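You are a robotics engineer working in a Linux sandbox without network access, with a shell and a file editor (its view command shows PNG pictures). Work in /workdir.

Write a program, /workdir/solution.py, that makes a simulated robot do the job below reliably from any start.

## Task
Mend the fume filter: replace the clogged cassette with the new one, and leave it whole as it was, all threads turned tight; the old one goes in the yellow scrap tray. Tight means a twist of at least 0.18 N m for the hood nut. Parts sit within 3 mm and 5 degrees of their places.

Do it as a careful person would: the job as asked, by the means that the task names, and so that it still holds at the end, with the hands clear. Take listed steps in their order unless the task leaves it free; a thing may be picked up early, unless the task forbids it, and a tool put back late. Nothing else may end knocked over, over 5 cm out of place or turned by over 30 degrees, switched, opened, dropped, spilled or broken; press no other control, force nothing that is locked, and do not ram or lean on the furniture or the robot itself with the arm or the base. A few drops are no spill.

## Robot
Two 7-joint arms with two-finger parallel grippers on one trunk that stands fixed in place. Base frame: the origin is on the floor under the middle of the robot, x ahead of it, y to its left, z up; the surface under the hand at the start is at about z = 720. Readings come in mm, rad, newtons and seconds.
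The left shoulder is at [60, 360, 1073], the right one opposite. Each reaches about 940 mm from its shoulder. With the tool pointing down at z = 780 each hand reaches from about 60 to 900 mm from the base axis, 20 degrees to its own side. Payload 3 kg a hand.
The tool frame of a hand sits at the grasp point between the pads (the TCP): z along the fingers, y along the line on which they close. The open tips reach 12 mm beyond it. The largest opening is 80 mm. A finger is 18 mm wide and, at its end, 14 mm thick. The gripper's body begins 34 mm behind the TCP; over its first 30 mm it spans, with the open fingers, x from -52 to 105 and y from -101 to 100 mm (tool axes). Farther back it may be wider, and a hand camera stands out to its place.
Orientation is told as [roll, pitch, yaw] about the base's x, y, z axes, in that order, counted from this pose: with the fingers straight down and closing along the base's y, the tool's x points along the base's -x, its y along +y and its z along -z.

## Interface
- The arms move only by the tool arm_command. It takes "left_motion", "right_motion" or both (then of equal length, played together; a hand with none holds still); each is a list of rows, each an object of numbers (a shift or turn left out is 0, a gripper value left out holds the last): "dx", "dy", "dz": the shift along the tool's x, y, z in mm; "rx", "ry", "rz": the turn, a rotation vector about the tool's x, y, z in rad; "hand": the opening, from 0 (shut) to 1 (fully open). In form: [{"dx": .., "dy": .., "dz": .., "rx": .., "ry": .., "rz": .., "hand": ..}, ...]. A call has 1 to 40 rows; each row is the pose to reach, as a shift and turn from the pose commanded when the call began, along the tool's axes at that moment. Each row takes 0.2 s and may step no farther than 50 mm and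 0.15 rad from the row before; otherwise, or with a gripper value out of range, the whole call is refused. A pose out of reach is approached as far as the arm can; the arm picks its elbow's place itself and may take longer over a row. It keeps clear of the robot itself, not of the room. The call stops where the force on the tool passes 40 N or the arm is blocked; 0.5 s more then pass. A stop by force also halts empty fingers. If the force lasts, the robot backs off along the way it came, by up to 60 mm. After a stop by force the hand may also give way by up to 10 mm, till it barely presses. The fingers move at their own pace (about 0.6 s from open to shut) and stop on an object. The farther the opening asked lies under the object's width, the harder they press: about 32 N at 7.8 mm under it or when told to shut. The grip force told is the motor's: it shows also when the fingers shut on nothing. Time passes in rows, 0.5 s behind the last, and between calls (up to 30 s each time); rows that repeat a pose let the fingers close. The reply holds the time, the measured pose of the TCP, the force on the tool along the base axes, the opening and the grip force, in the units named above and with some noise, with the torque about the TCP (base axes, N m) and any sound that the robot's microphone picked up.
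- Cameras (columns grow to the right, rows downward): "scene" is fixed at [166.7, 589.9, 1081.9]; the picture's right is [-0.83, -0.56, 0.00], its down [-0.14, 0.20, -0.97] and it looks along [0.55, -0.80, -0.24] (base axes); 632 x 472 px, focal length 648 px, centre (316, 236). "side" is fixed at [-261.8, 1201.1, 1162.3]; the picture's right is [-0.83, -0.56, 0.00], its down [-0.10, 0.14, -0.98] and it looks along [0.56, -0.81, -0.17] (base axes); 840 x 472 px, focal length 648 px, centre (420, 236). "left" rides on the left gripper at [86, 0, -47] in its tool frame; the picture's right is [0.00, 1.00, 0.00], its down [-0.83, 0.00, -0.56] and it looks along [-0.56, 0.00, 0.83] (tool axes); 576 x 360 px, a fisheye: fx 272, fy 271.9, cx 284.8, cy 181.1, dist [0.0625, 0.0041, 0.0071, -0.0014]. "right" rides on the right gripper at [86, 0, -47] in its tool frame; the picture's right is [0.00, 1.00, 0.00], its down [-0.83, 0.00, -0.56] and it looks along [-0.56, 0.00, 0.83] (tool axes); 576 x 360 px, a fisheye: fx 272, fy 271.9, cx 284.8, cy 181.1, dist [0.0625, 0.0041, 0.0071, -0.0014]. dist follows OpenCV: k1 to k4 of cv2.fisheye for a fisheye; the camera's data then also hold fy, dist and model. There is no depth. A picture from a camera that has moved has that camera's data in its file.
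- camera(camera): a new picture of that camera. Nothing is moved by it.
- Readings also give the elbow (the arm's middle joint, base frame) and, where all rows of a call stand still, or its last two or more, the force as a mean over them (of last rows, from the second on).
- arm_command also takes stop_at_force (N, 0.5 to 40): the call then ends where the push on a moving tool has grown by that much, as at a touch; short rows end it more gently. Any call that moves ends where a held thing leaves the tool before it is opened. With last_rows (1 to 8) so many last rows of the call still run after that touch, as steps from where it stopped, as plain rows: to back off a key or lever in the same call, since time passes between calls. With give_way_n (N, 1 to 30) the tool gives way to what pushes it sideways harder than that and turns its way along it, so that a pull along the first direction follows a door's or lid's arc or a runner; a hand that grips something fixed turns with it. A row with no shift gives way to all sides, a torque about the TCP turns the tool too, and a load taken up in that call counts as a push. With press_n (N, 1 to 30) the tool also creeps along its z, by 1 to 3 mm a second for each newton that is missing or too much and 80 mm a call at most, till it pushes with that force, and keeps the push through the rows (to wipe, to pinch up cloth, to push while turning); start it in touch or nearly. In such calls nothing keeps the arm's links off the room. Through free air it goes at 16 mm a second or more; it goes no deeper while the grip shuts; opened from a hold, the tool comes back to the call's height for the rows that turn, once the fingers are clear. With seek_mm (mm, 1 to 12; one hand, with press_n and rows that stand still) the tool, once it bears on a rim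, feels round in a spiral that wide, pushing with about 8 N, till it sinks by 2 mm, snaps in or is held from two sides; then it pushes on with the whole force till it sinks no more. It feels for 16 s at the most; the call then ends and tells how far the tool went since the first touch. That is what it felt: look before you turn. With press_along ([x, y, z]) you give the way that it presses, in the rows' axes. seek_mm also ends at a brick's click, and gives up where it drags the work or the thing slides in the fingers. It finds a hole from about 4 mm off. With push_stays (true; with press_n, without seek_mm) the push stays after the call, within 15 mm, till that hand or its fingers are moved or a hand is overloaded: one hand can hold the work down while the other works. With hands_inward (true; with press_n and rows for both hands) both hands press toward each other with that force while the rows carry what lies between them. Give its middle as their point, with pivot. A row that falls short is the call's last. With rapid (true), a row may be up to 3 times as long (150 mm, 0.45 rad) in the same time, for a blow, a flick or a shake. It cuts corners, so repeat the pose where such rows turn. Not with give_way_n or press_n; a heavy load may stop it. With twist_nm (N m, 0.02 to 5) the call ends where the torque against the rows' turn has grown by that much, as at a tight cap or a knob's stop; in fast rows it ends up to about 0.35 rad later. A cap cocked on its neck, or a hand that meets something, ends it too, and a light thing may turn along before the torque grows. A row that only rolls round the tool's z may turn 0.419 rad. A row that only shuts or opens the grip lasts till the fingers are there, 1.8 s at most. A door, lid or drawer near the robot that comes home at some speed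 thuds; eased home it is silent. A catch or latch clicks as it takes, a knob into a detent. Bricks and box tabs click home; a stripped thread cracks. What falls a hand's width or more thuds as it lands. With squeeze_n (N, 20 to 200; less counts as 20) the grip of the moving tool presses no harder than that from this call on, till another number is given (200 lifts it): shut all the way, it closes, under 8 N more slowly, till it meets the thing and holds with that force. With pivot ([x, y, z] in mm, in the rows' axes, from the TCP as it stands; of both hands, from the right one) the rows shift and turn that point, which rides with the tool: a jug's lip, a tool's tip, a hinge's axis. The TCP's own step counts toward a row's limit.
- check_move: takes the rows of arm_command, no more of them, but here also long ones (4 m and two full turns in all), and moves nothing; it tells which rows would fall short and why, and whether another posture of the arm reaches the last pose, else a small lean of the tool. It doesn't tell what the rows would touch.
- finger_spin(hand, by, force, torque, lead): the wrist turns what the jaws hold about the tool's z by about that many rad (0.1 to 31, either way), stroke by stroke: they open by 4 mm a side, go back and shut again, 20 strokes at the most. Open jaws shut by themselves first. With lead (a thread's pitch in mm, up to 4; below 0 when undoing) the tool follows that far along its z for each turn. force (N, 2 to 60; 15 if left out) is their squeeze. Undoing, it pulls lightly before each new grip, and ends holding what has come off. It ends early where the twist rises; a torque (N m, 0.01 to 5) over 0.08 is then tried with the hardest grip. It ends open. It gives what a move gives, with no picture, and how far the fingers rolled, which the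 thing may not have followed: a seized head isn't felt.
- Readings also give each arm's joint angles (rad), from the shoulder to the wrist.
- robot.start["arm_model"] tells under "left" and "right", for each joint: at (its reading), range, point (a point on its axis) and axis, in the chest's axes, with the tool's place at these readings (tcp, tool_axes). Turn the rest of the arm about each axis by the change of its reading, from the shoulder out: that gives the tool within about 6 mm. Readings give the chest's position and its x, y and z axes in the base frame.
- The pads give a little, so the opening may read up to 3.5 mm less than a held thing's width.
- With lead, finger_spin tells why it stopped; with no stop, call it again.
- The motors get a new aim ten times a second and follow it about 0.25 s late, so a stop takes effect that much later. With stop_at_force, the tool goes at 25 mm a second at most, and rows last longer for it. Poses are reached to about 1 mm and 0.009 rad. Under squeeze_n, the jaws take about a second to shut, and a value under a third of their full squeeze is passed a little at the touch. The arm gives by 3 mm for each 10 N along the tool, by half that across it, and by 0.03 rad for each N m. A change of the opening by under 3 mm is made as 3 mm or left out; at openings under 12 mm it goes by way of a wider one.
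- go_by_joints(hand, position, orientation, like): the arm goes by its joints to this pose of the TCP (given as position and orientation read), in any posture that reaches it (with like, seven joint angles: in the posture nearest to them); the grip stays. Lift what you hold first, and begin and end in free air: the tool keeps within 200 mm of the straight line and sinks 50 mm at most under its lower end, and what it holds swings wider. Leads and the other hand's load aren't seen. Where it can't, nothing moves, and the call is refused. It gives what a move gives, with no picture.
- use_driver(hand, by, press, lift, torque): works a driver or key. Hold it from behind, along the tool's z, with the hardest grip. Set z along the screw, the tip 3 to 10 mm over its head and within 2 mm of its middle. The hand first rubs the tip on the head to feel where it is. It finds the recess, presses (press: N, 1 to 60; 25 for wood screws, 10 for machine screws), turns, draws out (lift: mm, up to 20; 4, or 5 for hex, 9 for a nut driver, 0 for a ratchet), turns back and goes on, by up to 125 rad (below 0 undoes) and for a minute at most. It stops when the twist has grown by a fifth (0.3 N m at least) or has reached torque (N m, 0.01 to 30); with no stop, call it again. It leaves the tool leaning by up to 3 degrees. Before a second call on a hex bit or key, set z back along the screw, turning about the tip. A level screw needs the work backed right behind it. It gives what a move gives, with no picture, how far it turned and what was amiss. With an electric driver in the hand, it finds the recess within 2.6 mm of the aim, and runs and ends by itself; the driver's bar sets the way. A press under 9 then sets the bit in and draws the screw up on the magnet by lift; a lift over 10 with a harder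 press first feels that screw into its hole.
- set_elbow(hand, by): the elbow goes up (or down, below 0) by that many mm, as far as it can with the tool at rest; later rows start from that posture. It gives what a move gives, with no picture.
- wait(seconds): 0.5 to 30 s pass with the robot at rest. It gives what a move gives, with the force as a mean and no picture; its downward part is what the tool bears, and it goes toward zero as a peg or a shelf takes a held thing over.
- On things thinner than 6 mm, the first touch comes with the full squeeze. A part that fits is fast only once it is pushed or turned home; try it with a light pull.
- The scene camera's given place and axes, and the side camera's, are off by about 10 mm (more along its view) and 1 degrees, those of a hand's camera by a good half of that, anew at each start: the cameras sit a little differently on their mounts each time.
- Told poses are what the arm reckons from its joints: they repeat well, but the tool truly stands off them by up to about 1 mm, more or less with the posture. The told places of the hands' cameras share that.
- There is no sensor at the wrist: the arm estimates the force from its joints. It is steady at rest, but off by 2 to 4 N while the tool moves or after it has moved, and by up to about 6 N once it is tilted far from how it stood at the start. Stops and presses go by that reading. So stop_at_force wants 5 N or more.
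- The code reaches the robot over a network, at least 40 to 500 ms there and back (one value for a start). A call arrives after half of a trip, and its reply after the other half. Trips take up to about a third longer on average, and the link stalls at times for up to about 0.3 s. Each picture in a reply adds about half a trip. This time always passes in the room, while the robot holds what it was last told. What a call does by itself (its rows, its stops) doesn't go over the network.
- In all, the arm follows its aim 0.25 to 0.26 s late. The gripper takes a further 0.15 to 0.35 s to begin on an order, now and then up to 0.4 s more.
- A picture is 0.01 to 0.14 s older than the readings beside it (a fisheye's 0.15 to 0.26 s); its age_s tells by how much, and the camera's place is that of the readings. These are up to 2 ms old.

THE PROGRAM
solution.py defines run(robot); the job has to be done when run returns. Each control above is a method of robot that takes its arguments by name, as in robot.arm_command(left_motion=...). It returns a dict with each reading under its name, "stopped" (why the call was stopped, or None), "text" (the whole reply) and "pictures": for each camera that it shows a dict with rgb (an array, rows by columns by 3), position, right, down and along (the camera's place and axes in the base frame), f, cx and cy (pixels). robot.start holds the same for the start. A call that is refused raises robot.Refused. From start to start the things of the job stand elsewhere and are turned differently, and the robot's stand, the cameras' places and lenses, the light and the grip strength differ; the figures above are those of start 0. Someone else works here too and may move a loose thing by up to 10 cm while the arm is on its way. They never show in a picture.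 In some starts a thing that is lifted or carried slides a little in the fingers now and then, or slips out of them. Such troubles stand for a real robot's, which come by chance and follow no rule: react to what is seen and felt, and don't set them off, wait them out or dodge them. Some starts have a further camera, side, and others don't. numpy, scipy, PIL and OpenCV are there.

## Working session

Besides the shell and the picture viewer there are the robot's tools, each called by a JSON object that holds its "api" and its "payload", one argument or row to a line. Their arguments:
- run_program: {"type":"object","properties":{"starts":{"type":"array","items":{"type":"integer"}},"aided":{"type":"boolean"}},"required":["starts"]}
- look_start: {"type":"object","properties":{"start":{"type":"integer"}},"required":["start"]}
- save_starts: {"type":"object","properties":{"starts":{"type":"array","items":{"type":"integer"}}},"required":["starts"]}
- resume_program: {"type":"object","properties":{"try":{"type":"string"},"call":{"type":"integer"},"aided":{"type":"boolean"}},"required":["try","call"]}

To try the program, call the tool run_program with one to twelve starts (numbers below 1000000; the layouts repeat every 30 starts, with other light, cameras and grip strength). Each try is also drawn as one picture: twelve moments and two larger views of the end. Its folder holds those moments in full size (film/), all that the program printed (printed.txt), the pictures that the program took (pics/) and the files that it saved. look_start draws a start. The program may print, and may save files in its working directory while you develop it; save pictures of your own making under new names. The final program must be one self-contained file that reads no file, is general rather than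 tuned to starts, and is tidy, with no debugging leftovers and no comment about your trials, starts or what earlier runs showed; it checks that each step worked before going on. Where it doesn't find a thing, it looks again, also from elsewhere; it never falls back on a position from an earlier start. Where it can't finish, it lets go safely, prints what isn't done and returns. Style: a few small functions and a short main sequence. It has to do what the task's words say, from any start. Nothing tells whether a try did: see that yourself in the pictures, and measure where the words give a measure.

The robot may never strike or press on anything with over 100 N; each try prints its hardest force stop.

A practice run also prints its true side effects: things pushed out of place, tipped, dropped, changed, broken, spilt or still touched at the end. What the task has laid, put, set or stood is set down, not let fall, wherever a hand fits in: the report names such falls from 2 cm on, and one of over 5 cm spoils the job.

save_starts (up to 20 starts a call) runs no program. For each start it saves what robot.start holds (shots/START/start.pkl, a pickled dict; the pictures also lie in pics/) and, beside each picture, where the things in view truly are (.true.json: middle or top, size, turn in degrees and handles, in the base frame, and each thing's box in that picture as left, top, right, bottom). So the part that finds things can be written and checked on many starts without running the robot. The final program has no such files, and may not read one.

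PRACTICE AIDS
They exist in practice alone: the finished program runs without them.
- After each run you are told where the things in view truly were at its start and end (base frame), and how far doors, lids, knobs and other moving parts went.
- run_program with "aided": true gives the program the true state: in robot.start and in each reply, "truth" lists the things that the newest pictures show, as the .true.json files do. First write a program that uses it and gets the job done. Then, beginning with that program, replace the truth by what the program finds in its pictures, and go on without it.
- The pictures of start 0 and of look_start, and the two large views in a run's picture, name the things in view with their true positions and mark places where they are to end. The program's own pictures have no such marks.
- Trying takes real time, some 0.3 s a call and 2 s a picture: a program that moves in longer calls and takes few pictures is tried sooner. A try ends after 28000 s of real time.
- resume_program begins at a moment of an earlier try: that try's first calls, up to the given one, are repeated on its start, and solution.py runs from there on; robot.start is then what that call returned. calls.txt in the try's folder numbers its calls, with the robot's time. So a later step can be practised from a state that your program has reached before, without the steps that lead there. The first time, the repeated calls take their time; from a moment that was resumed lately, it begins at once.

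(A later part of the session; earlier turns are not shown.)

{"api": "run_program", "payload": {
  "starts": [248,249,250,251,252,253,254,255,256,257,258,259]
}}

```text
start 248: the program ran to its end; ended at 1521 s after 370 calls; force stops 0; side effects: none; picture: runs/057_start248/film.png
truly, at the start (base frame, mm): carbon cassette middle [775.0, 20.0, 780.0], turned -90.0 degrees; new cassette middle [792.0, 314.0, 730.0], turned 88.0 degrees; fleece cassette middle [775.0, 20.0, 820.0], turned -90.0 degrees; inlet hood middle [775.0, 20.0, 847.0], turned -90.0 degrees; hood nut middle [775.0, 86.0, 845.0], turned -90.0 degrees; hood nut middle [775.0, -46.0, 845.0], turned -90.0 degrees; clogged cassette middle [775.0, 20.0, 800.0], turned -90.0 degrees; yellow scrap tray top [653.0, -206.0, 724.0], turned -108.0 degrees; yellow scrap tray middle [653.0, -206.0, 732.0], turned -108.0 degrees; vacuum former sheet frame middle [705.0, -680.0, 1023.0], slid to 190.0 (shut 0.0, open 190.0); whale rib middle [675.0, 444.0, 770.0], turned -90.0 degrees; whale rib middle [674.0, 408.0, 750.0], turned -90.0 degrees; leaflet middle [959.0, -144.0, 853.0], turned -87.0 degrees; whale rib middle [675.0, 480.0, 757.0], turned -90.0 degrees
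truly, at the end (base frame, mm): carbon cassette middle [775.0, 20.0, 780.0], turned -90.0 degrees; new cassette middle [775.0, 20.0, 800.0], turned 90.0 degrees; fleece cassette middle [775.0, 21.0, 820.0], turned -90.0 degrees; inlet hood middle [775.0, 20.0, 847.0], turned -90.0 degrees; hood nut middle [775.0, 86.0, 845.0], turned -134.0 degrees; hood nut middle [775.0, -46.0, 845.0], turned -130.0 degrees; clogged cassette middle [653.0, -207.0, 734.0], turned -107.0 degrees; yellow scrap tray top [653.0, -206.0, 724.0], turned -108.0 degrees
truly, parts that move: vacuum former sheet frame slides from 0 (shut) to 190 (open) mm: 190 at the start, 190 to 190 on the way, 190 at the end

start 249: the program ran to its end; ended at 1484 s after 365 calls; force stops 0; side effects: none; picture: runs/057_start249/film.png
truly, at the start (base frame, mm): carbon cassette middle [675.0, 120.0, 780.0], turned -90.0 degrees; new cassette middle [569.0, 407.0, 730.0], turned 16.0 degrees; fleece cassette middle [675.0, 120.0, 820.0], turned -90.0 degrees; inlet hood middle [675.0, 120.0, 847.0], turned -90.0 degrees; hood nut middle [675.0, 186.0, 845.0], turned -90.0 degrees; hood nut middle [675.0, 54.0, 845.0], turned -90.0 degrees; clogged cassette middle [675.0, 120.0, 800.0], turned -90.0 degrees; yellow scrap tray top [635.0, -110.0, 724.0], turned -87.0 degrees; vacuum former sheet frame middle [605.0, -580.0, 1023.0], slid to 190.0 (shut 0.0, open 190.0); yellow scrap tray middle [635.0, -110.0, 732.0], turned -87.0 degrees; whale rib middle [574.0, 508.0, 750.0], turned -90.0 degrees; leaflet middle [852.0, -48.0, 853.0], turned -90.0 degrees; whale rib middle [575.0, 544.0, 770.0], turned -90.0 degrees
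truly, at the end (base frame, mm): carbon cassette middle [675.0, 120.0, 780.0], turned -90.0 degrees; new cassette middle [675.0, 120.0, 800.0], turned -90.0 degrees; fleece cassette middle [676.0, 120.0, 820.0], turned -90.0 degrees; inlet hood middle [675.0, 120.0, 847.0], turned -90.0 degrees; hood nut middle [675.0, 186.0, 845.0], turned -133.0 degrees; hood nut middle [675.0, 54.0, 845.0], turned -130.0 degrees; clogged cassette middle [636.0, -108.0, 734.0], turned -87.0 degrees; yellow scrap tray top [635.0, -110.0, 724.0], turned -87.0 degrees; vacuum former sheet frame middle [605.0, -580.0, 1023.0], slid to 190.0 (shut 0.0, open 190.0); whale rib middle [575.0, 544.0, 770.0], turned -90.0 degrees; whale rib middle [574.0, 508.0, 750.0], turned -90.0 degrees
truly, parts that move: vacuum former sheet frame slides from 0 (shut) to 190 (open) mm: 190 at the start, 190 to 190 on the way, 190 at the end

start 250: the program ran to its end; ended at 1557 s after 421 calls; force stops 0; side effects: none; picture: runs/057_start250/film.png
truly, at the start (base frame, mm): carbon cassette middle [675.0, 70.0, 780.0], turned -90.0 degrees; new cassette middle [609.0, 242.0, 730.0], turned 165.0 degrees; fleece cassette middle [675.0, 70.0, 820.0], turned -90.0 degrees; inlet hood middle [675.0, 70.0, 847.0], turned -90.0 degrees; hood nut middle [675.0, 136.0, 845.0], turned -90.0 degrees; hood nut middle [675.0, 4.0, 845.0], turned -90.0 degrees; clogged cassette middle [675.0, 70.0, 800.0], turned -90.0 degrees; yellow scrap tray top [537.0, -174.0, 724.0], turned -98.0 degrees; yellow scrap tray middle [537.0, -174.0, 732.0], turned -98.0 degrees; whale rib middle [574.0, 458.0, 750.0], turned -90.0 degrees; whale rib middle [575.0, 494.0, 770.0], turned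 -90.0 degrees; whale rib middle [575.0, 530.0, 757.0], turned -90.0 degrees; leaflet middle [861.0, 350.0, 853.0], turned 90.0 degrees; rib comb middle [575.0, 530.0, 729.0], turned -90.0 degrees; whale rib middle [575.0, 566.0, 743.0], turned -90.0 degrees; vacuum former sheet frame middle [605.0, -630.0, 1023.0], slid to 190.0 (shut 0.0, open 190.0)
truly, at the end (base frame, mm): carbon cassette middle [675.0, 70.0, 780.0], turned -90.0 degrees; new cassette middle [675.0, 71.0, 800.0], turned 90.0 degrees; fleece cassette middle [675.0, 71.0, 820.0], turned -90.0 degrees; inlet hood middle [676.0, 70.0, 847.0], turned -90.0 degrees; hood nut middle [675.0, 136.0, 845.0], turned -139.0 degrees; hood nut middle [675.0, 4.0, 845.0], turned 148.0 degrees; clogged cassette middle [539.0, -175.0, 734.0], turned -98.0 degrees; yellow scrap tray top [538.0, -174.0, 724.0], turned -98.0 degrees; vacuum former sheet frame middle [605.0, -630.0, 1023.0], slid to 190.0 (shut 0.0, open 190.0); whale rib middle [575.0, 494.0, 770.0], turned -90.0 degrees; whale rib middle [574.0, 458.0, 750.0], turned -90.0 degrees; whale rib middle [575.0, 530.0, 757.0], turned -90.0 degrees; yellow scrap tray middle [538.0, -174.0, 732.0], turned -98.0 degrees
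truly, parts that move: vacuum former sheet frame slides from 0 (shut) to 190 (open) mm: 190 at the start, 190 to 190 on the way, 190 at the end
Trying again: the hood nut has moved.
Trying again: the hood nut slipped out of the fingers.
Trying again: the hood nut slipped out of the fingers.
Trying again: a hood nut still turns.

start 251: the program ran to its end; ended at 1532 s after 381 calls; force stops 0; side effects: none; picture: runs/057_start251/film.png
truly, at the start (base frame, mm): carbon cassette middle [775.0, 70.0, 780.0], turned -90.0 degrees; new cassette middle [748.0, 283.0, 730.0], turned -2.0 degrees; fleece cassette middle [775.0, 70.0, 820.0], turned -90.0 degrees; inlet hood middle [775.0, 70.0, 847.0], turned -90.0 degrees; hood nut middle [775.0, 136.0, 845.0], turned -90.0 degrees; hood nut middle [775.0, 4.0, 845.0], turned -90.0 degrees; clogged cassette middle [775.0, 70.0, 800.0], turned -90.0 degrees; yellow scrap tray top [752.0, -141.0, 724.0], turned -60.0 degrees; whale rib middle [675.0, 494.0, 770.0], turned -90.0 degrees; whale rib middle [674.0, 458.0, 750.0], turned -90.0 degrees; whale rib middle [675.0, 530.0, 757.0], turned -90.0 degrees; rib comb middle [675.0, 530.0, 729.0], turned -90.0 degrees; whale rib middle [675.0, 566.0, 743.0], turned -90.0 degrees; whale rib middle [675.0, 602.0, 766.0], turned -90.0 degrees
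truly, at the end (base frame, mm): carbon cassette middle [775.0, 70.0, 780.0], turned -90.0 degrees; new cassette middle [775.0, 69.0, 800.0], turned -90.0 degrees; fleece cassette middle [775.0, 70.0, 820.0], turned -90.0 degrees; inlet hood middle [775.0, 70.0, 847.0], turned -90.0 degrees; hood nut middle [775.0, 136.0, 845.0], turned -129.0 degrees; hood nut middle [775.0, 4.0, 845.0], turned -139.0 degrees; clogged cassette middle [750.0, -142.0, 734.0], turned -60.0 degrees; yellow scrap tray top [751.0, -142.0, 724.0], turned -60.0 degrees; vacuum former sheet frame middle [705.0, -630.0, 1023.0], slid to 190.0 (shut 0.0, open 190.0)
truly, parts that move: vacuum former sheet frame slides from 0 (shut) to 190 (open) mm: 190 at the start, 190 to 190 on the way, 190 at the end

start 252: the program ran to its end; ended at 1437 s after 385 calls; force stops 0; side effects: none; picture: runs/057_start252/film.png
truly, at the start (base frame, mm): carbon cassette middle [775.0, 70.0, 780.0], turned -90.0 degrees; new cassette middle [706.0, 301.0, 730.0], turned -152.0 degrees; fleece cassette middle [775.0, 70.0, 820.0], turned -90.0 degrees; inlet hood middle [775.0, 70.0, 847.0], turned -90.0 degrees; hood nut middle [775.0, 136.0, 845.0], turned -90.0 degrees; hood nut middle [775.0, 4.0, 845.0], turned -90.0 degrees; clogged cassette middle [775.0, 70.0, 800.0], turned -90.0 degrees; yellow scrap tray top [720.0, -189.0, 724.0], turned -92.0 degrees; yellow scrap tray middle [720.0, -189.0, 732.0], turned -92.0 degrees; vacuum former sheet frame middle [705.0, -630.0, 1023.0], slid to 190.0 (shut 0.0, open 190.0); whale rib middle [674.0, 458.0, 750.0], turned -90.0 degrees; whale rib middle [675.0, 494.0, 770.0], turned -90.0 degrees
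truly, at the end (base frame, mm): carbon cassette middle [775.0, 70.0, 780.0], turned -90.0 degrees; new cassette middle [774.0, 70.0, 800.0], turned 90.0 degrees; fleece cassette middle [774.0, 70.0, 820.0], turned -90.0 degrees; inlet hood middle [775.0, 69.0, 847.0], turned -90.0 degrees; hood nut middle [775.0, 136.0, 845.0], turned -162.0 degrees; hood nut middle [775.0, 4.0, 845.0], turned -129.0 degrees; clogged cassette middle [719.0, -190.0, 734.0], turned 88.0 degrees; yellow scrap tray top [720.0, -189.0, 724.0], turned -92.0 degrees; vacuum former sheet frame middle [705.0, -630.0, 1023.0], slid to 190.0 (shut 0.0, open 190.0)
truly, parts that move: vacuum former sheet frame slides from 0 (shut) to 190 (open) mm: 190 at the start, 190 to 190 on the way, 190 at the end

start 253: the program ran to its end; ended at 1435 s after 370 calls; force stops 0; side effects: none; picture: runs/057_start253/film.png
truly, at the start (base frame, mm): carbon cassette middle [725.0, -30.0, 780.0], turned -90.0 degrees; new cassette middle [621.0, 136.0, 730.0], turned 24.0 degrees; fleece cassette middle [725.0, -30.0, 820.0], turned -90.0 degrees; inlet hood middle [725.0, -30.0, 847.0], turned -90.0 degrees; hood nut middle [725.0, 36.0, 845.0], turned -90.0 degrees; hood nut middle [725.0, -96.0, 845.0], turned -90.0 degrees; clogged cassette middle [725.0, -30.0, 800.0], turned -90.0 degrees; yellow scrap tray top [603.0, -217.0, 724.0], turned -95.0 degrees; yellow scrap tray middle [603.0, -217.0, 732.0], turned -95.0 degrees; vacuum former sheet frame middle [655.0, -730.0, 1023.0], slid to 190.0 (shut 0.0, open 190.0); whale rib middle [624.0, 358.0, 750.0], turned -90.0 degrees; whale rib middle [625.0, 394.0, 770.0], turned -90.0 degrees
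truly, at the end (base frame, mm): carbon cassette middle [725.0, -30.0, 780.0], turned -90.0 degrees; new cassette middle [725.0, -31.0, 800.0], turned 90.0 degrees; fleece cassette middle [725.0, -30.0, 820.0], turned -90.0 degrees; inlet hood middle [724.0, -29.0, 847.0], turned -90.0 degrees; hood nut middle [725.0, 36.0, 845.0], turned -127.0 degrees; hood nut middle [725.0, -96.0, 845.0], turned -142.0 degrees; clogged cassette middle [600.0, -218.0, 734.0], turned -95.0 degrees; yellow scrap tray top [601.0, -217.0, 724.0], turned -95.0 degrees; whale rib middle [625.0, 394.0, 770.0], turned -90.0 degrees; whale rib middle [624.0, 358.0, 750.0], turned -90.0 degrees; whale rib middle [625.0, 430.0, 757.0], turned -90.0 degrees; whale rib middle [625.0, 502.0, 766.0], turned -90.0 degrees; whale rib middle [625.0, 466.0, 743.0], turned -90.0 degrees
truly, parts that move: vacuum former sheet frame slides from 0 (shut) to 190 (open) mm: 190 at the start, 190 to 190 on the way, 190 at the end

start 254: the program ran to its end; ended at 1487 s after 361 calls; force stops 0; side effects: none; picture: runs/057_start254/film.png
truly, at the start (base frame, mm): carbon cassette middle [675.0, 170.0, 780.0], turned -90.0 degrees; new cassette middle [658.0, 455.0, 730.0], turned 101.0 degrees; fleece cassette middle [675.0, 170.0, 820.0], turned -90.0 degrees; inlet hood middle [675.0, 170.0, 847.0], turned -90.0 degrees; hood nut middle [675.0, 236.0, 845.0], turned -90.0 degrees; hood nut middle [675.0, 104.0, 845.0], turned -90.0 degrees; clogged cassette middle [675.0, 170.0, 800.0], turned -90.0 degrees; yellow scrap tray top [629.0, -68.0, 724.0], turned -65.0 degrees; yellow scrap tray middle [629.0, -68.0, 732.0], turned -65.0 degrees; vacuum former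 sheet frame middle [605.0, -530.0, 1023.0], slid to 190.0 (shut 0.0, open 190.0); leaflet middle [844.0, 0.0, 853.0], turned -91.0 degrees; whale rib middle [574.0, 558.0, 750.0], turned -90.0 degrees; whale rib middle [575.0, 594.0, 770.0], turned -90.0 degrees
truly, at the end (base frame, mm): carbon cassette middle [675.0, 170.0, 780.0], turned -90.0 degrees; new cassette middle [675.0, 171.0, 800.0], turned 90.0 degrees; fleece cassette middle [676.0, 170.0, 820.0], turned -90.0 degrees; inlet hood middle [674.0, 171.0, 847.0], turned -90.0 degrees; hood nut middle [675.0, 236.0, 845.0], turned -130.0 degrees; hood nut middle [675.0, 104.0, 845.0], turned -128.0 degrees; clogged cassette middle [628.0, -70.0, 734.0], turned -66.0 degrees; yellow scrap tray top [629.0, -69.0, 724.0], turned -65.0 degrees; vacuum former sheet frame middle [605.0, -530.0, 1023.0], slid to 190.0 (shut 0.0, open 190.0)
truly, parts that move: vacuum former sheet frame slides from 0 (shut) to 190 (open) mm: 190 at the start, 190 to 190 on the way, 190 at the end

start 255: the program ran to its end; ended at 1553 s after 401 calls; force stops 0; side effects: none; picture: runs/057_start255/film.png
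truly, at the start (base frame, mm): carbon cassette middle [675.0, 20.0, 780.0], turned -90.0 degrees; new cassette middle [578.0, 231.0, 730.0], turned 165.0 degrees; fleece cassette middle [675.0, 20.0, 820.0], turned -90.0 degrees; inlet hood middle [675.0, 20.0, 847.0], turned -90.0 degrees; hood nut middle [675.0, 86.0, 845.0], turned -90.0 degrees; hood nut middle [675.0, -46.0, 845.0], turned -90.0 degrees; clogged cassette middle [675.0, 20.0, 800.0], turned -90.0 degrees; yellow scrap tray top [644.0, -232.0, 724.0], turned -119.0 degrees; whale rib middle [574.0, 408.0, 750.0], turned -90.0 degrees; whale rib middle [575.0, 444.0, 770.0], turned -90.0 degrees; yellow scrap tray middle [644.0, -232.0, 732.0], turned -119.0 degrees; whale rib middle [575.0, 480.0, 757.0], turned -90.0 degrees; vacuum former sheet frame middle [605.0, -680.0, 1023.0], slid to 190.0 (shut 0.0, open 190.0); rib comb middle [575.0, 480.0, 729.0], turned -90.0 degrees; leaflet middle [861.0, 300.0, 853.0], turned 90.0 degrees; whale rib middle [575.0, 516.0, 743.0], turned -90.0 degrees
truly, at the end (base frame, mm): carbon cassette middle [675.0, 20.0, 780.0], turned -90.0 degrees; new cassette middle [675.0, 20.0, 800.0], turned 90.0 degrees; fleece cassette middle [674.0, 20.0, 820.0], turned -90.0 degrees; inlet hood middle [674.0, 20.0, 847.0], turned -90.0 degrees; hood nut middle [675.0, 86.0, 845.0], turned -130.0 degrees; hood nut middle [675.0, -46.0, 845.0], turned -130.0 degrees; clogged cassette middle [642.0, -232.0, 734.0], turned -118.0 degrees; yellow scrap tray top [643.0, -231.0, 724.0], turned -119.0 degrees; whale rib middle [575.0, 444.0, 770.0], turned -90.0 degrees; whale rib middle [574.0, 408.0, 750.0], turned -90.0 degrees; vacuum former sheet frame middle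 [605.0, -680.0, 1023.0], slid to 190.0 (shut 0.0, open 190.0); whale rib middle [575.0, 480.0, 757.0], turned -90.0 degrees; whale rib middle [575.0, 552.0, 766.0], turned -90.0 degrees; rib comb middle [575.0, 480.0, 729.0], turned -90.0 degrees
truly, parts that move: vacuum former sheet frame slides from 0 (shut) to 190 (open) mm: 190 at the start, 190 to 190 on the way, 190 at the end
Trying again: the inlet hood slipped out of the fingers.

start 256: the program ran to its end; ended at 1446 s after 365 calls; force stops 0; side effects: none; picture: runs/057_start256/film.png
truly, at the start (base frame, mm): carbon cassette middle [675.0, 120.0, 780.0], turned -90.0 degrees; new cassette middle [593.0, 308.0, 730.0], turned 37.0 degrees; fleece cassette middle [675.0, 120.0, 820.0], turned -90.0 degrees; inlet hood middle [675.0, 120.0, 847.0], turned -90.0 degrees; hood nut middle [675.0, 186.0, 845.0], turned -90.0 degrees; hood nut middle [675.0, 54.0, 845.0], turned -90.0 degrees; clogged cassette middle [675.0, 120.0, 800.0], turned -90.0 degrees; yellow scrap tray top [610.0, -87.0, 724.0], turned -67.0 degrees; yellow scrap tray middle [610.0, -87.0, 732.0], turned -67.0 degrees; leaflet middle [859.0, -39.0, 853.0], turned -90.0 degrees; whale rib middle [574.0, 508.0, 750.0], turned -90.0 degrees; whale rib middle [575.0, 544.0, 770.0], turned -90.0 degrees
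truly, at the end (base frame, mm): carbon cassette middle [674.0, 120.0, 780.0], turned -90.0 degrees; new cassette middle [675.0, 120.0, 800.0], turned -89.0 degrees; fleece cassette middle [675.0, 120.0, 820.0], turned -90.0 degrees; inlet hood middle [675.0, 120.0, 847.0], turned -90.0 degrees; hood nut middle [675.0, 186.0, 845.0], turned -136.0 degrees; hood nut middle [675.0, 54.0, 845.0], turned -136.0 degrees; clogged cassette middle [606.0, -89.0, 734.0], turned -67.0 degrees; yellow scrap tray top [608.0, -88.0, 724.0], turned -67.0 degrees; vacuum former sheet frame middle [605.0, -580.0, 1023.0], slid to 190.0 (shut 0.0, open 190.0); whale rib middle [575.0, 544.0, 770.0], turned -90.0 degrees; whale rib middle [574.0, 508.0, 750.0], turned -90.0 degrees
truly, parts that move: vacuum former sheet frame slides from 0 (shut) to 190 (open) mm: 190 at the start, 190 to 190 on the way, 190 at the end

start 257: the program ran to its end; ended at 1474 s after 382 calls; force stops 0; side effects: none; picture: runs/057_start257/film.png
truly, at the start (base frame, mm): carbon cassette middle [775.0, 70.0, 780.0], turned -90.0 degrees; new cassette middle [719.0, 246.0, 730.0], turned -97.0 degrees; fleece cassette middle [775.0, 70.0, 820.0], turned -90.0 degrees; inlet hood middle [775.0, 70.0, 847.0], turned -90.0 degrees; hood nut middle [775.0, 136.0, 845.0], turned -90.0 degrees; hood nut middle [775.0, 4.0, 845.0], turned -90.0 degrees; clogged cassette middle [775.0, 70.0, 800.0], turned -90.0 degrees; yellow scrap tray top [780.0, -156.0, 724.0], turned -85.0 degrees; yellow scrap tray middle [780.0, -156.0, 732.0], turned -85.0 degrees
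truly, at the end (base frame, mm): carbon cassette middle [775.0, 70.0, 780.0], turned -90.0 degrees; new cassette middle [775.0, 70.0, 800.0], turned -90.0 degrees; fleece cassette middle [776.0, 70.0, 820.0], turned -90.0 degrees; inlet hood middle [776.0, 70.0, 847.0], turned -90.0 degrees; hood nut middle [775.0, 136.0, 845.0], turned -128.0 degrees; hood nut middle [775.0, 4.0, 845.0], turned -158.0 degrees; clogged cassette middle [781.0, -157.0, 734.0], turned 95.0 degrees; yellow scrap tray top [780.0, -156.0, 724.0], turned -85.0 degrees; vacuum former sheet frame middle [705.0, -630.0, 1023.0], slid to 190.0 (shut 0.0, open 190.0)
truly, parts that move: vacuum former sheet frame slides from 0 (shut) to 190 (open) mm: 190 at the start, 190 to 190 on the way, 190 at the end

start 258: the program ran to its end; ended at 1480 s after 383 calls; force stops 0; side effects: none; picture: runs/057_start258/film.png
truly, at the start (base frame, mm): carbon cassette middle [725.0, 20.0, 780.0], turned -90.0 degrees; new cassette middle [611.0, 208.0, 730.0], turned -174.0 degrees; fleece cassette middle [725.0, 20.0, 820.0], turned -90.0 degrees; inlet hood middle [725.0, 20.0, 847.0], turned -90.0 degrees; hood nut middle [725.0, 86.0, 845.0], turned -90.0 degrees; hood nut middle [725.0, -46.0, 845.0], turned -90.0 degrees; clogged cassette middle [725.0, 20.0, 800.0], turned -90.0 degrees; yellow scrap tray top [711.0, -225.0, 724.0], turned -95.0 degrees; whale rib middle [624.0, 408.0, 750.0], turned -90.0 degrees; whale rib middle [625.0, 444.0, 770.0], turned -90.0 degrees; vacuum former sheet frame middle [655.0, -680.0, 1023.0], slid to 190.0 (shut 0.0, open 190.0); yellow scrap tray middle [711.0, -225.0, 732.0], turned -95.0 degrees; leaflet middle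 [911.0, 300.0, 853.0], turned 90.0 degrees; whale rib middle [625.0, 480.0, 757.0], turned -90.0 degrees; rib comb middle [625.0, 480.0, 729.0], turned -90.0 degrees
truly, at the end (base frame, mm): carbon cassette middle [725.0, 20.0, 780.0], turned -90.0 degrees; new cassette middle [725.0, 19.0, 800.0], turned 90.0 degrees; fleece cassette middle [725.0, 20.0, 820.0], turned -90.0 degrees; inlet hood middle [725.0, 21.0, 847.0], turned -90.0 degrees; hood nut middle [725.0, 86.0, 845.0], turned -135.0 degrees; hood nut middle [725.0, -46.0, 845.0], turned -98.0 degrees; clogged cassette middle [709.0, -225.0, 734.0], turned -95.0 degrees; yellow scrap tray top [710.0, -225.0, 724.0], turned -95.0 degrees; whale rib middle [625.0, 444.0, 770.0], turned -90.0 degrees; whale rib middle [624.0, 408.0, 750.0], turned -90.0 degrees; vacuum former sheet frame middle [655.0, -680.0, 1023.0], slid to 190.0 (shut 0.0, open 190.0); whale rib middle [625.0, 480.0, 757.0], turned -90.0 degrees
truly, parts that move: vacuum former sheet frame slides from 0 (shut) to 190 (open) mm: 190 at the start, 190 to 190 on the way, 190 at the end
Trying again: the fingers missed the hood nut.

start 259: the program ran to its end; ended at 1532 s after 358 calls; force stops 0; side effects: none; picture: runs/057_start259/film.png
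truly, at the start (base frame, mm): carbon cassette middle [725.0, 120.0, 780.0], turned -90.0 degrees; new cassette middle [617.0, 255.0, 730.0], turned 87.0 degrees; fleece cassette middle [725.0, 120.0, 820.0], turned -90.0 degrees; inlet hood middle [725.0, 120.0, 847.0], turned -90.0 degrees; hood nut middle [725.0, 186.0, 845.0], turned -90.0 degrees; hood nut middle [725.0, 54.0, 845.0], turned -90.0 degrees; clogged cassette middle [725.0, 120.0, 800.0], turned -90.0 degrees; yellow scrap tray top [697.0, -124.0, 724.0], turned -107.0 degrees; whale rib middle [625.0, 544.0, 770.0], turned -90.0 degrees; whale rib middle [624.0, 508.0, 750.0], turned -90.0 degrees; whale rib middle [625.0, 580.0, 757.0], turned -90.0 degrees; yellow scrap tray middle [697.0, -124.0, 732.0], turned -107.0 degrees
truly, at the end (base frame, mm): carbon cassette middle [725.0, 120.0, 780.0], turned -90.0 degrees; new cassette middle [725.0, 120.0, 800.0], turned 90.0 degrees; fleece cassette middle [725.0, 120.0, 820.0], turned -89.0 degrees; inlet hood middle [725.0, 121.0, 847.0], turned -90.0 degrees; hood nut middle [725.0, 186.0, 845.0], turned -160.0 degrees; hood nut middle [725.0, 54.0, 845.0], turned -129.0 degrees; clogged cassette middle [700.0, -113.0, 734.0], turned -107.0 degrees; yellow scrap tray top [697.0, -124.0, 724.0], turned -107.0 degrees; vacuum former sheet frame middle [655.0, -580.0, 1023.0], slid to 190.0 (shut 0.0, open 190.0)
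truly, parts that move: vacuum former sheet frame slides from 0 (shut) to 190 (open) mm: 190 at the start, 190 to 190 on the way, 190 at the end
```

```bash
cd /workdir; ls; cmp solution.py dev/final_v7.py && echo same; ls runs | tail -15; cat runs/057_start250/printed.txt
```

```text
build.sh
dev
m.py
mont.py
ov.py
pics
runs
shots
solution.py
src
start0
t1.py
t10.py
t11.py
t12.py
t13.py
t14.py
t2.py
t20.py
t21.py
t22.py
t23.py
t3.py
t30.py
t31.py
t32.py
t33.py
t34.py
t4.py
t40.py
t41.py
t42.py
t43.py
t5.py
t6.py
t7.py
t8.py
t9.py
v
same
055_start246
055_start247
056_start244
057_start248
057_start249
057_start250
057_start251
057_start252
057_start253
057_start254
057_start255
057_start256
057_start257
057_start258
057_start259
Trying again: the hood nut has moved.
Trying again: the hood nut slipped out of the fingers.
Trying again: the hood nut slipped out of the fingers.
Trying again: a hood nut still turns.
```

View /workdir/runs/057_start250/film.png

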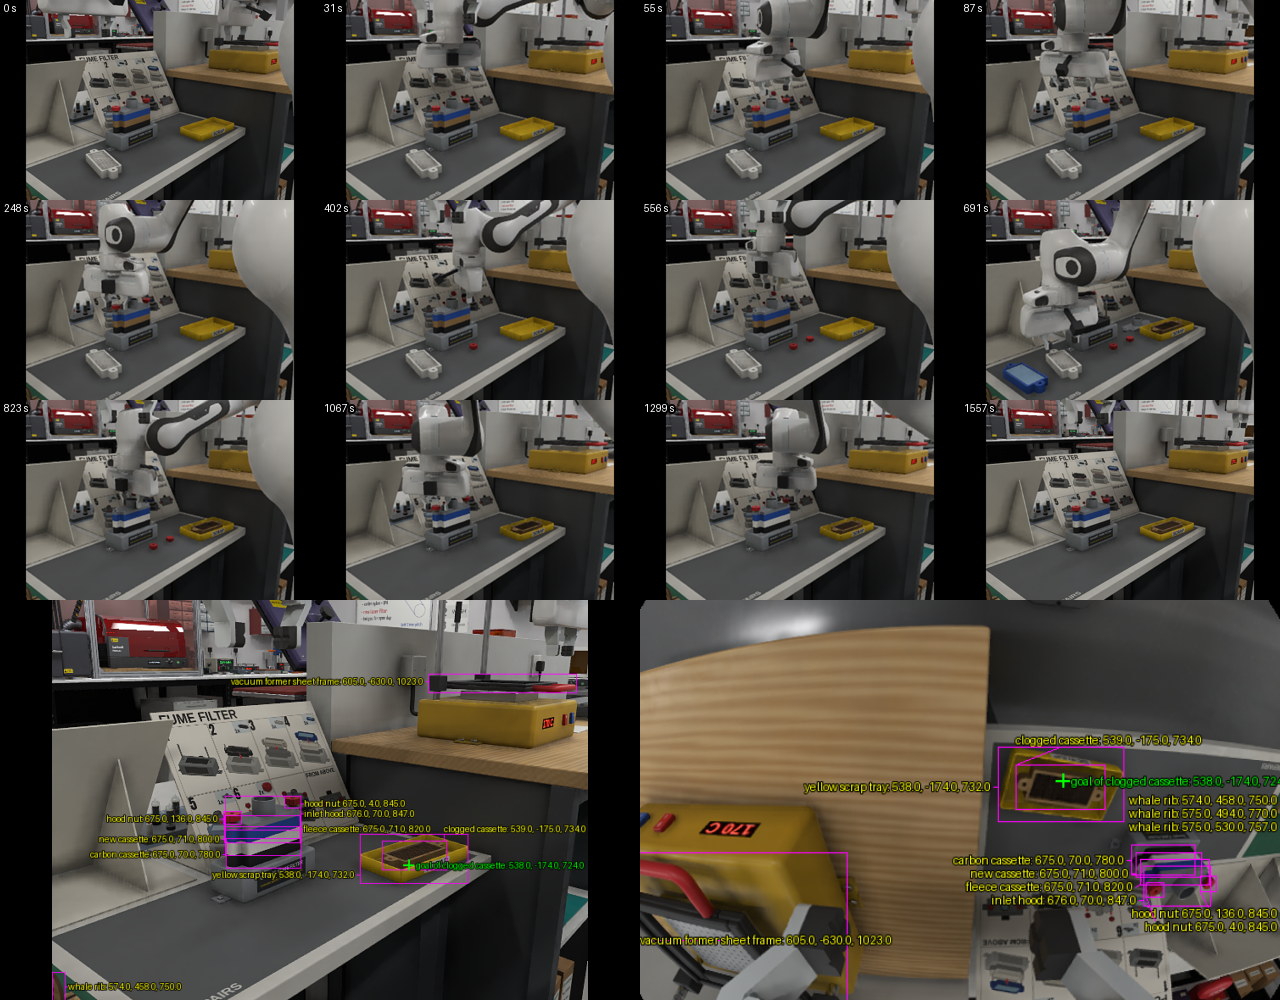

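```bash
cd /workdir; for d in runs/057_start*; do echo "== $d"; cat $d/printed.txt; echo; done; ls runs/057_start250; python3 -m py_compile solution.py && echo compiles; grep -nE "open\(|pickle|truth|np\.load|imread|imwrite|\.save\(" solution.py; tail -70 solution.py
```

```text
== runs/057_start248

== runs/057_start249

== runs/057_start250
Trying again: the hood nut has moved.
Trying again: the hood nut slipped out of the fingers.
Trying again: the hood nut slipped out of the fingers.
Trying again: a hood nut still turns.

== runs/057_start251

== runs/057_start252

== runs/057_start253

== runs/057_start254

== runs/057_start255
Trying again: the inlet hood slipped out of the fingers.

== runs/057_start256

== runs/057_start257

== runs/057_start258
Trying again: the fingers missed the hood nut.

== runs/057_start259

calls.txt
film
film.png
pics
printed.txt
solution.py
compiles
    put = start_thread if thing.kind is NUT else put_on_rods
    bring(bench, thing, lambda arm: arm.filter @ thing.seat @ ways, put)


def run_down(bench, nut, twist=SNUG):
    """Turn the nut till it bears on the hood; returns the arm and its pose round the nut."""
    way = bench.best_way(nut, lambda arm: arm.filter @ nut.seat[None])
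    arm, hand = bench.use(way.arm), raised(way.goal @ way.grip, 2)  # the nut draws the hand down as it turns
    straddle(arm, nut, hand)
    for _ in range(8):
        down = bears(arm, 31, twist)
        arm.go(hand)
        if down:
            return arm, hand
    raise Mishap("a hood nut does not come to bear")


def tighten(bench, nut):
    """Nip the nut up with the hardest grip, and feel that it turns no more."""
    arm, hand = run_down(bench, nut, TIGHT)
    arm.grip(0)
    arm.move(hand @ pose(yaw=-NIP))
    arm.release()
    if not bears(arm, 1.2, TIGHT):
        raise Mishap("a hood nut still turns")
    check_seat(arm, nut, arm.filter @ nut.seat)


def persist(bench, step, thing):
    """Do a step; where it goes wrong, free the hand, look again and try anew."""
    for attempt in range(TRIES):
        try:
            if attempt:
                recover(bench, thing)
            if attempt == 2:
                bench.look_round()
            if bench.hemmed_in(thing):
                fetch_out(bench, thing)
            return step(bench, thing)
        except Mishap as mishap:
            print(f"Trying again: {mishap}.")
    raise Stuck(f"no try with the {thing.name} worked")


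def clear_away(bench):
    for arm in sorted(bench.arms, key=lambda a: a is not bench.working):
        try:
            if arm.load:
                recover(bench, arm.load)
            arm.grip(arm.width + 6)
            arm.rise()
            arm.travel(arm.rest)
        except (Mishap, Stuck) as why:
            print(f"The {arm.side} hand is not clear: {why}.")


def run(robot):
    bench = Bench(robot)
    steps = [(park, thing) for thing in (*bench.nuts, bench.hood, bench.fleece)] + [(scrap, bench.clogged)]
    steps += [(refit, thing) for thing in (bench.new, bench.fleece, bench.hood, *bench.nuts[::-1])]
    steps += [(run_down, nut) for nut in bench.nuts] + [(tighten, nut) for nut in bench.nuts * 2]
    try:
        bench.survey()
        while steps:
            persist(bench, *steps[0])
            steps.pop(0)
    except (Mishap, Stuck, robot.Refused) as why:
        undone = (f"{step.__name__.replace('_', ' ')} the {thing.name}" for step, thing in steps)
        print(f"Stopped: {why}. Not done: {', '.join(undone)}.")
    clear_away(bench)
```

View /workdir/runs/057_start255/film.png

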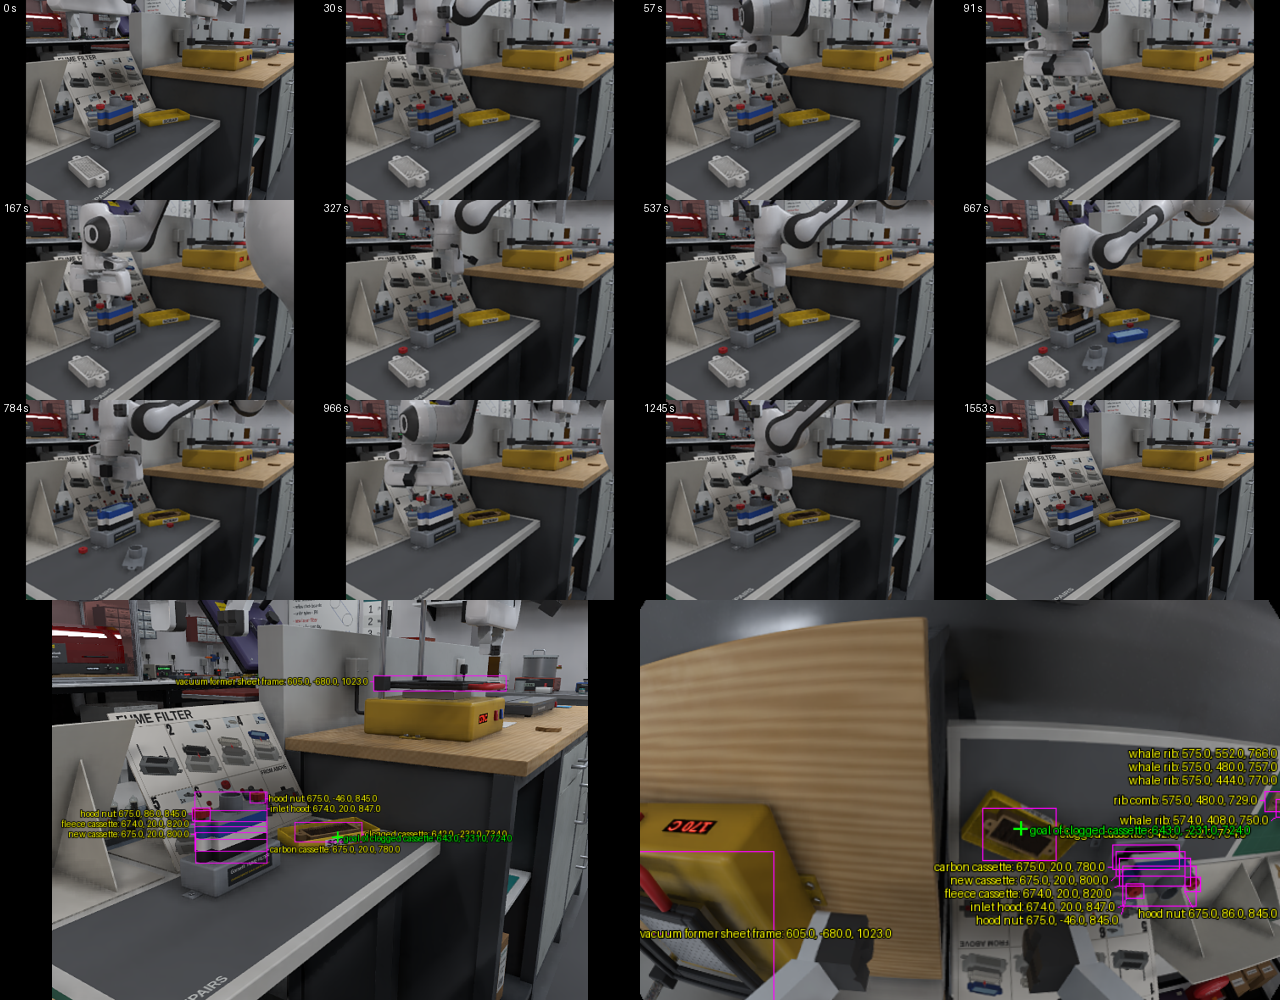

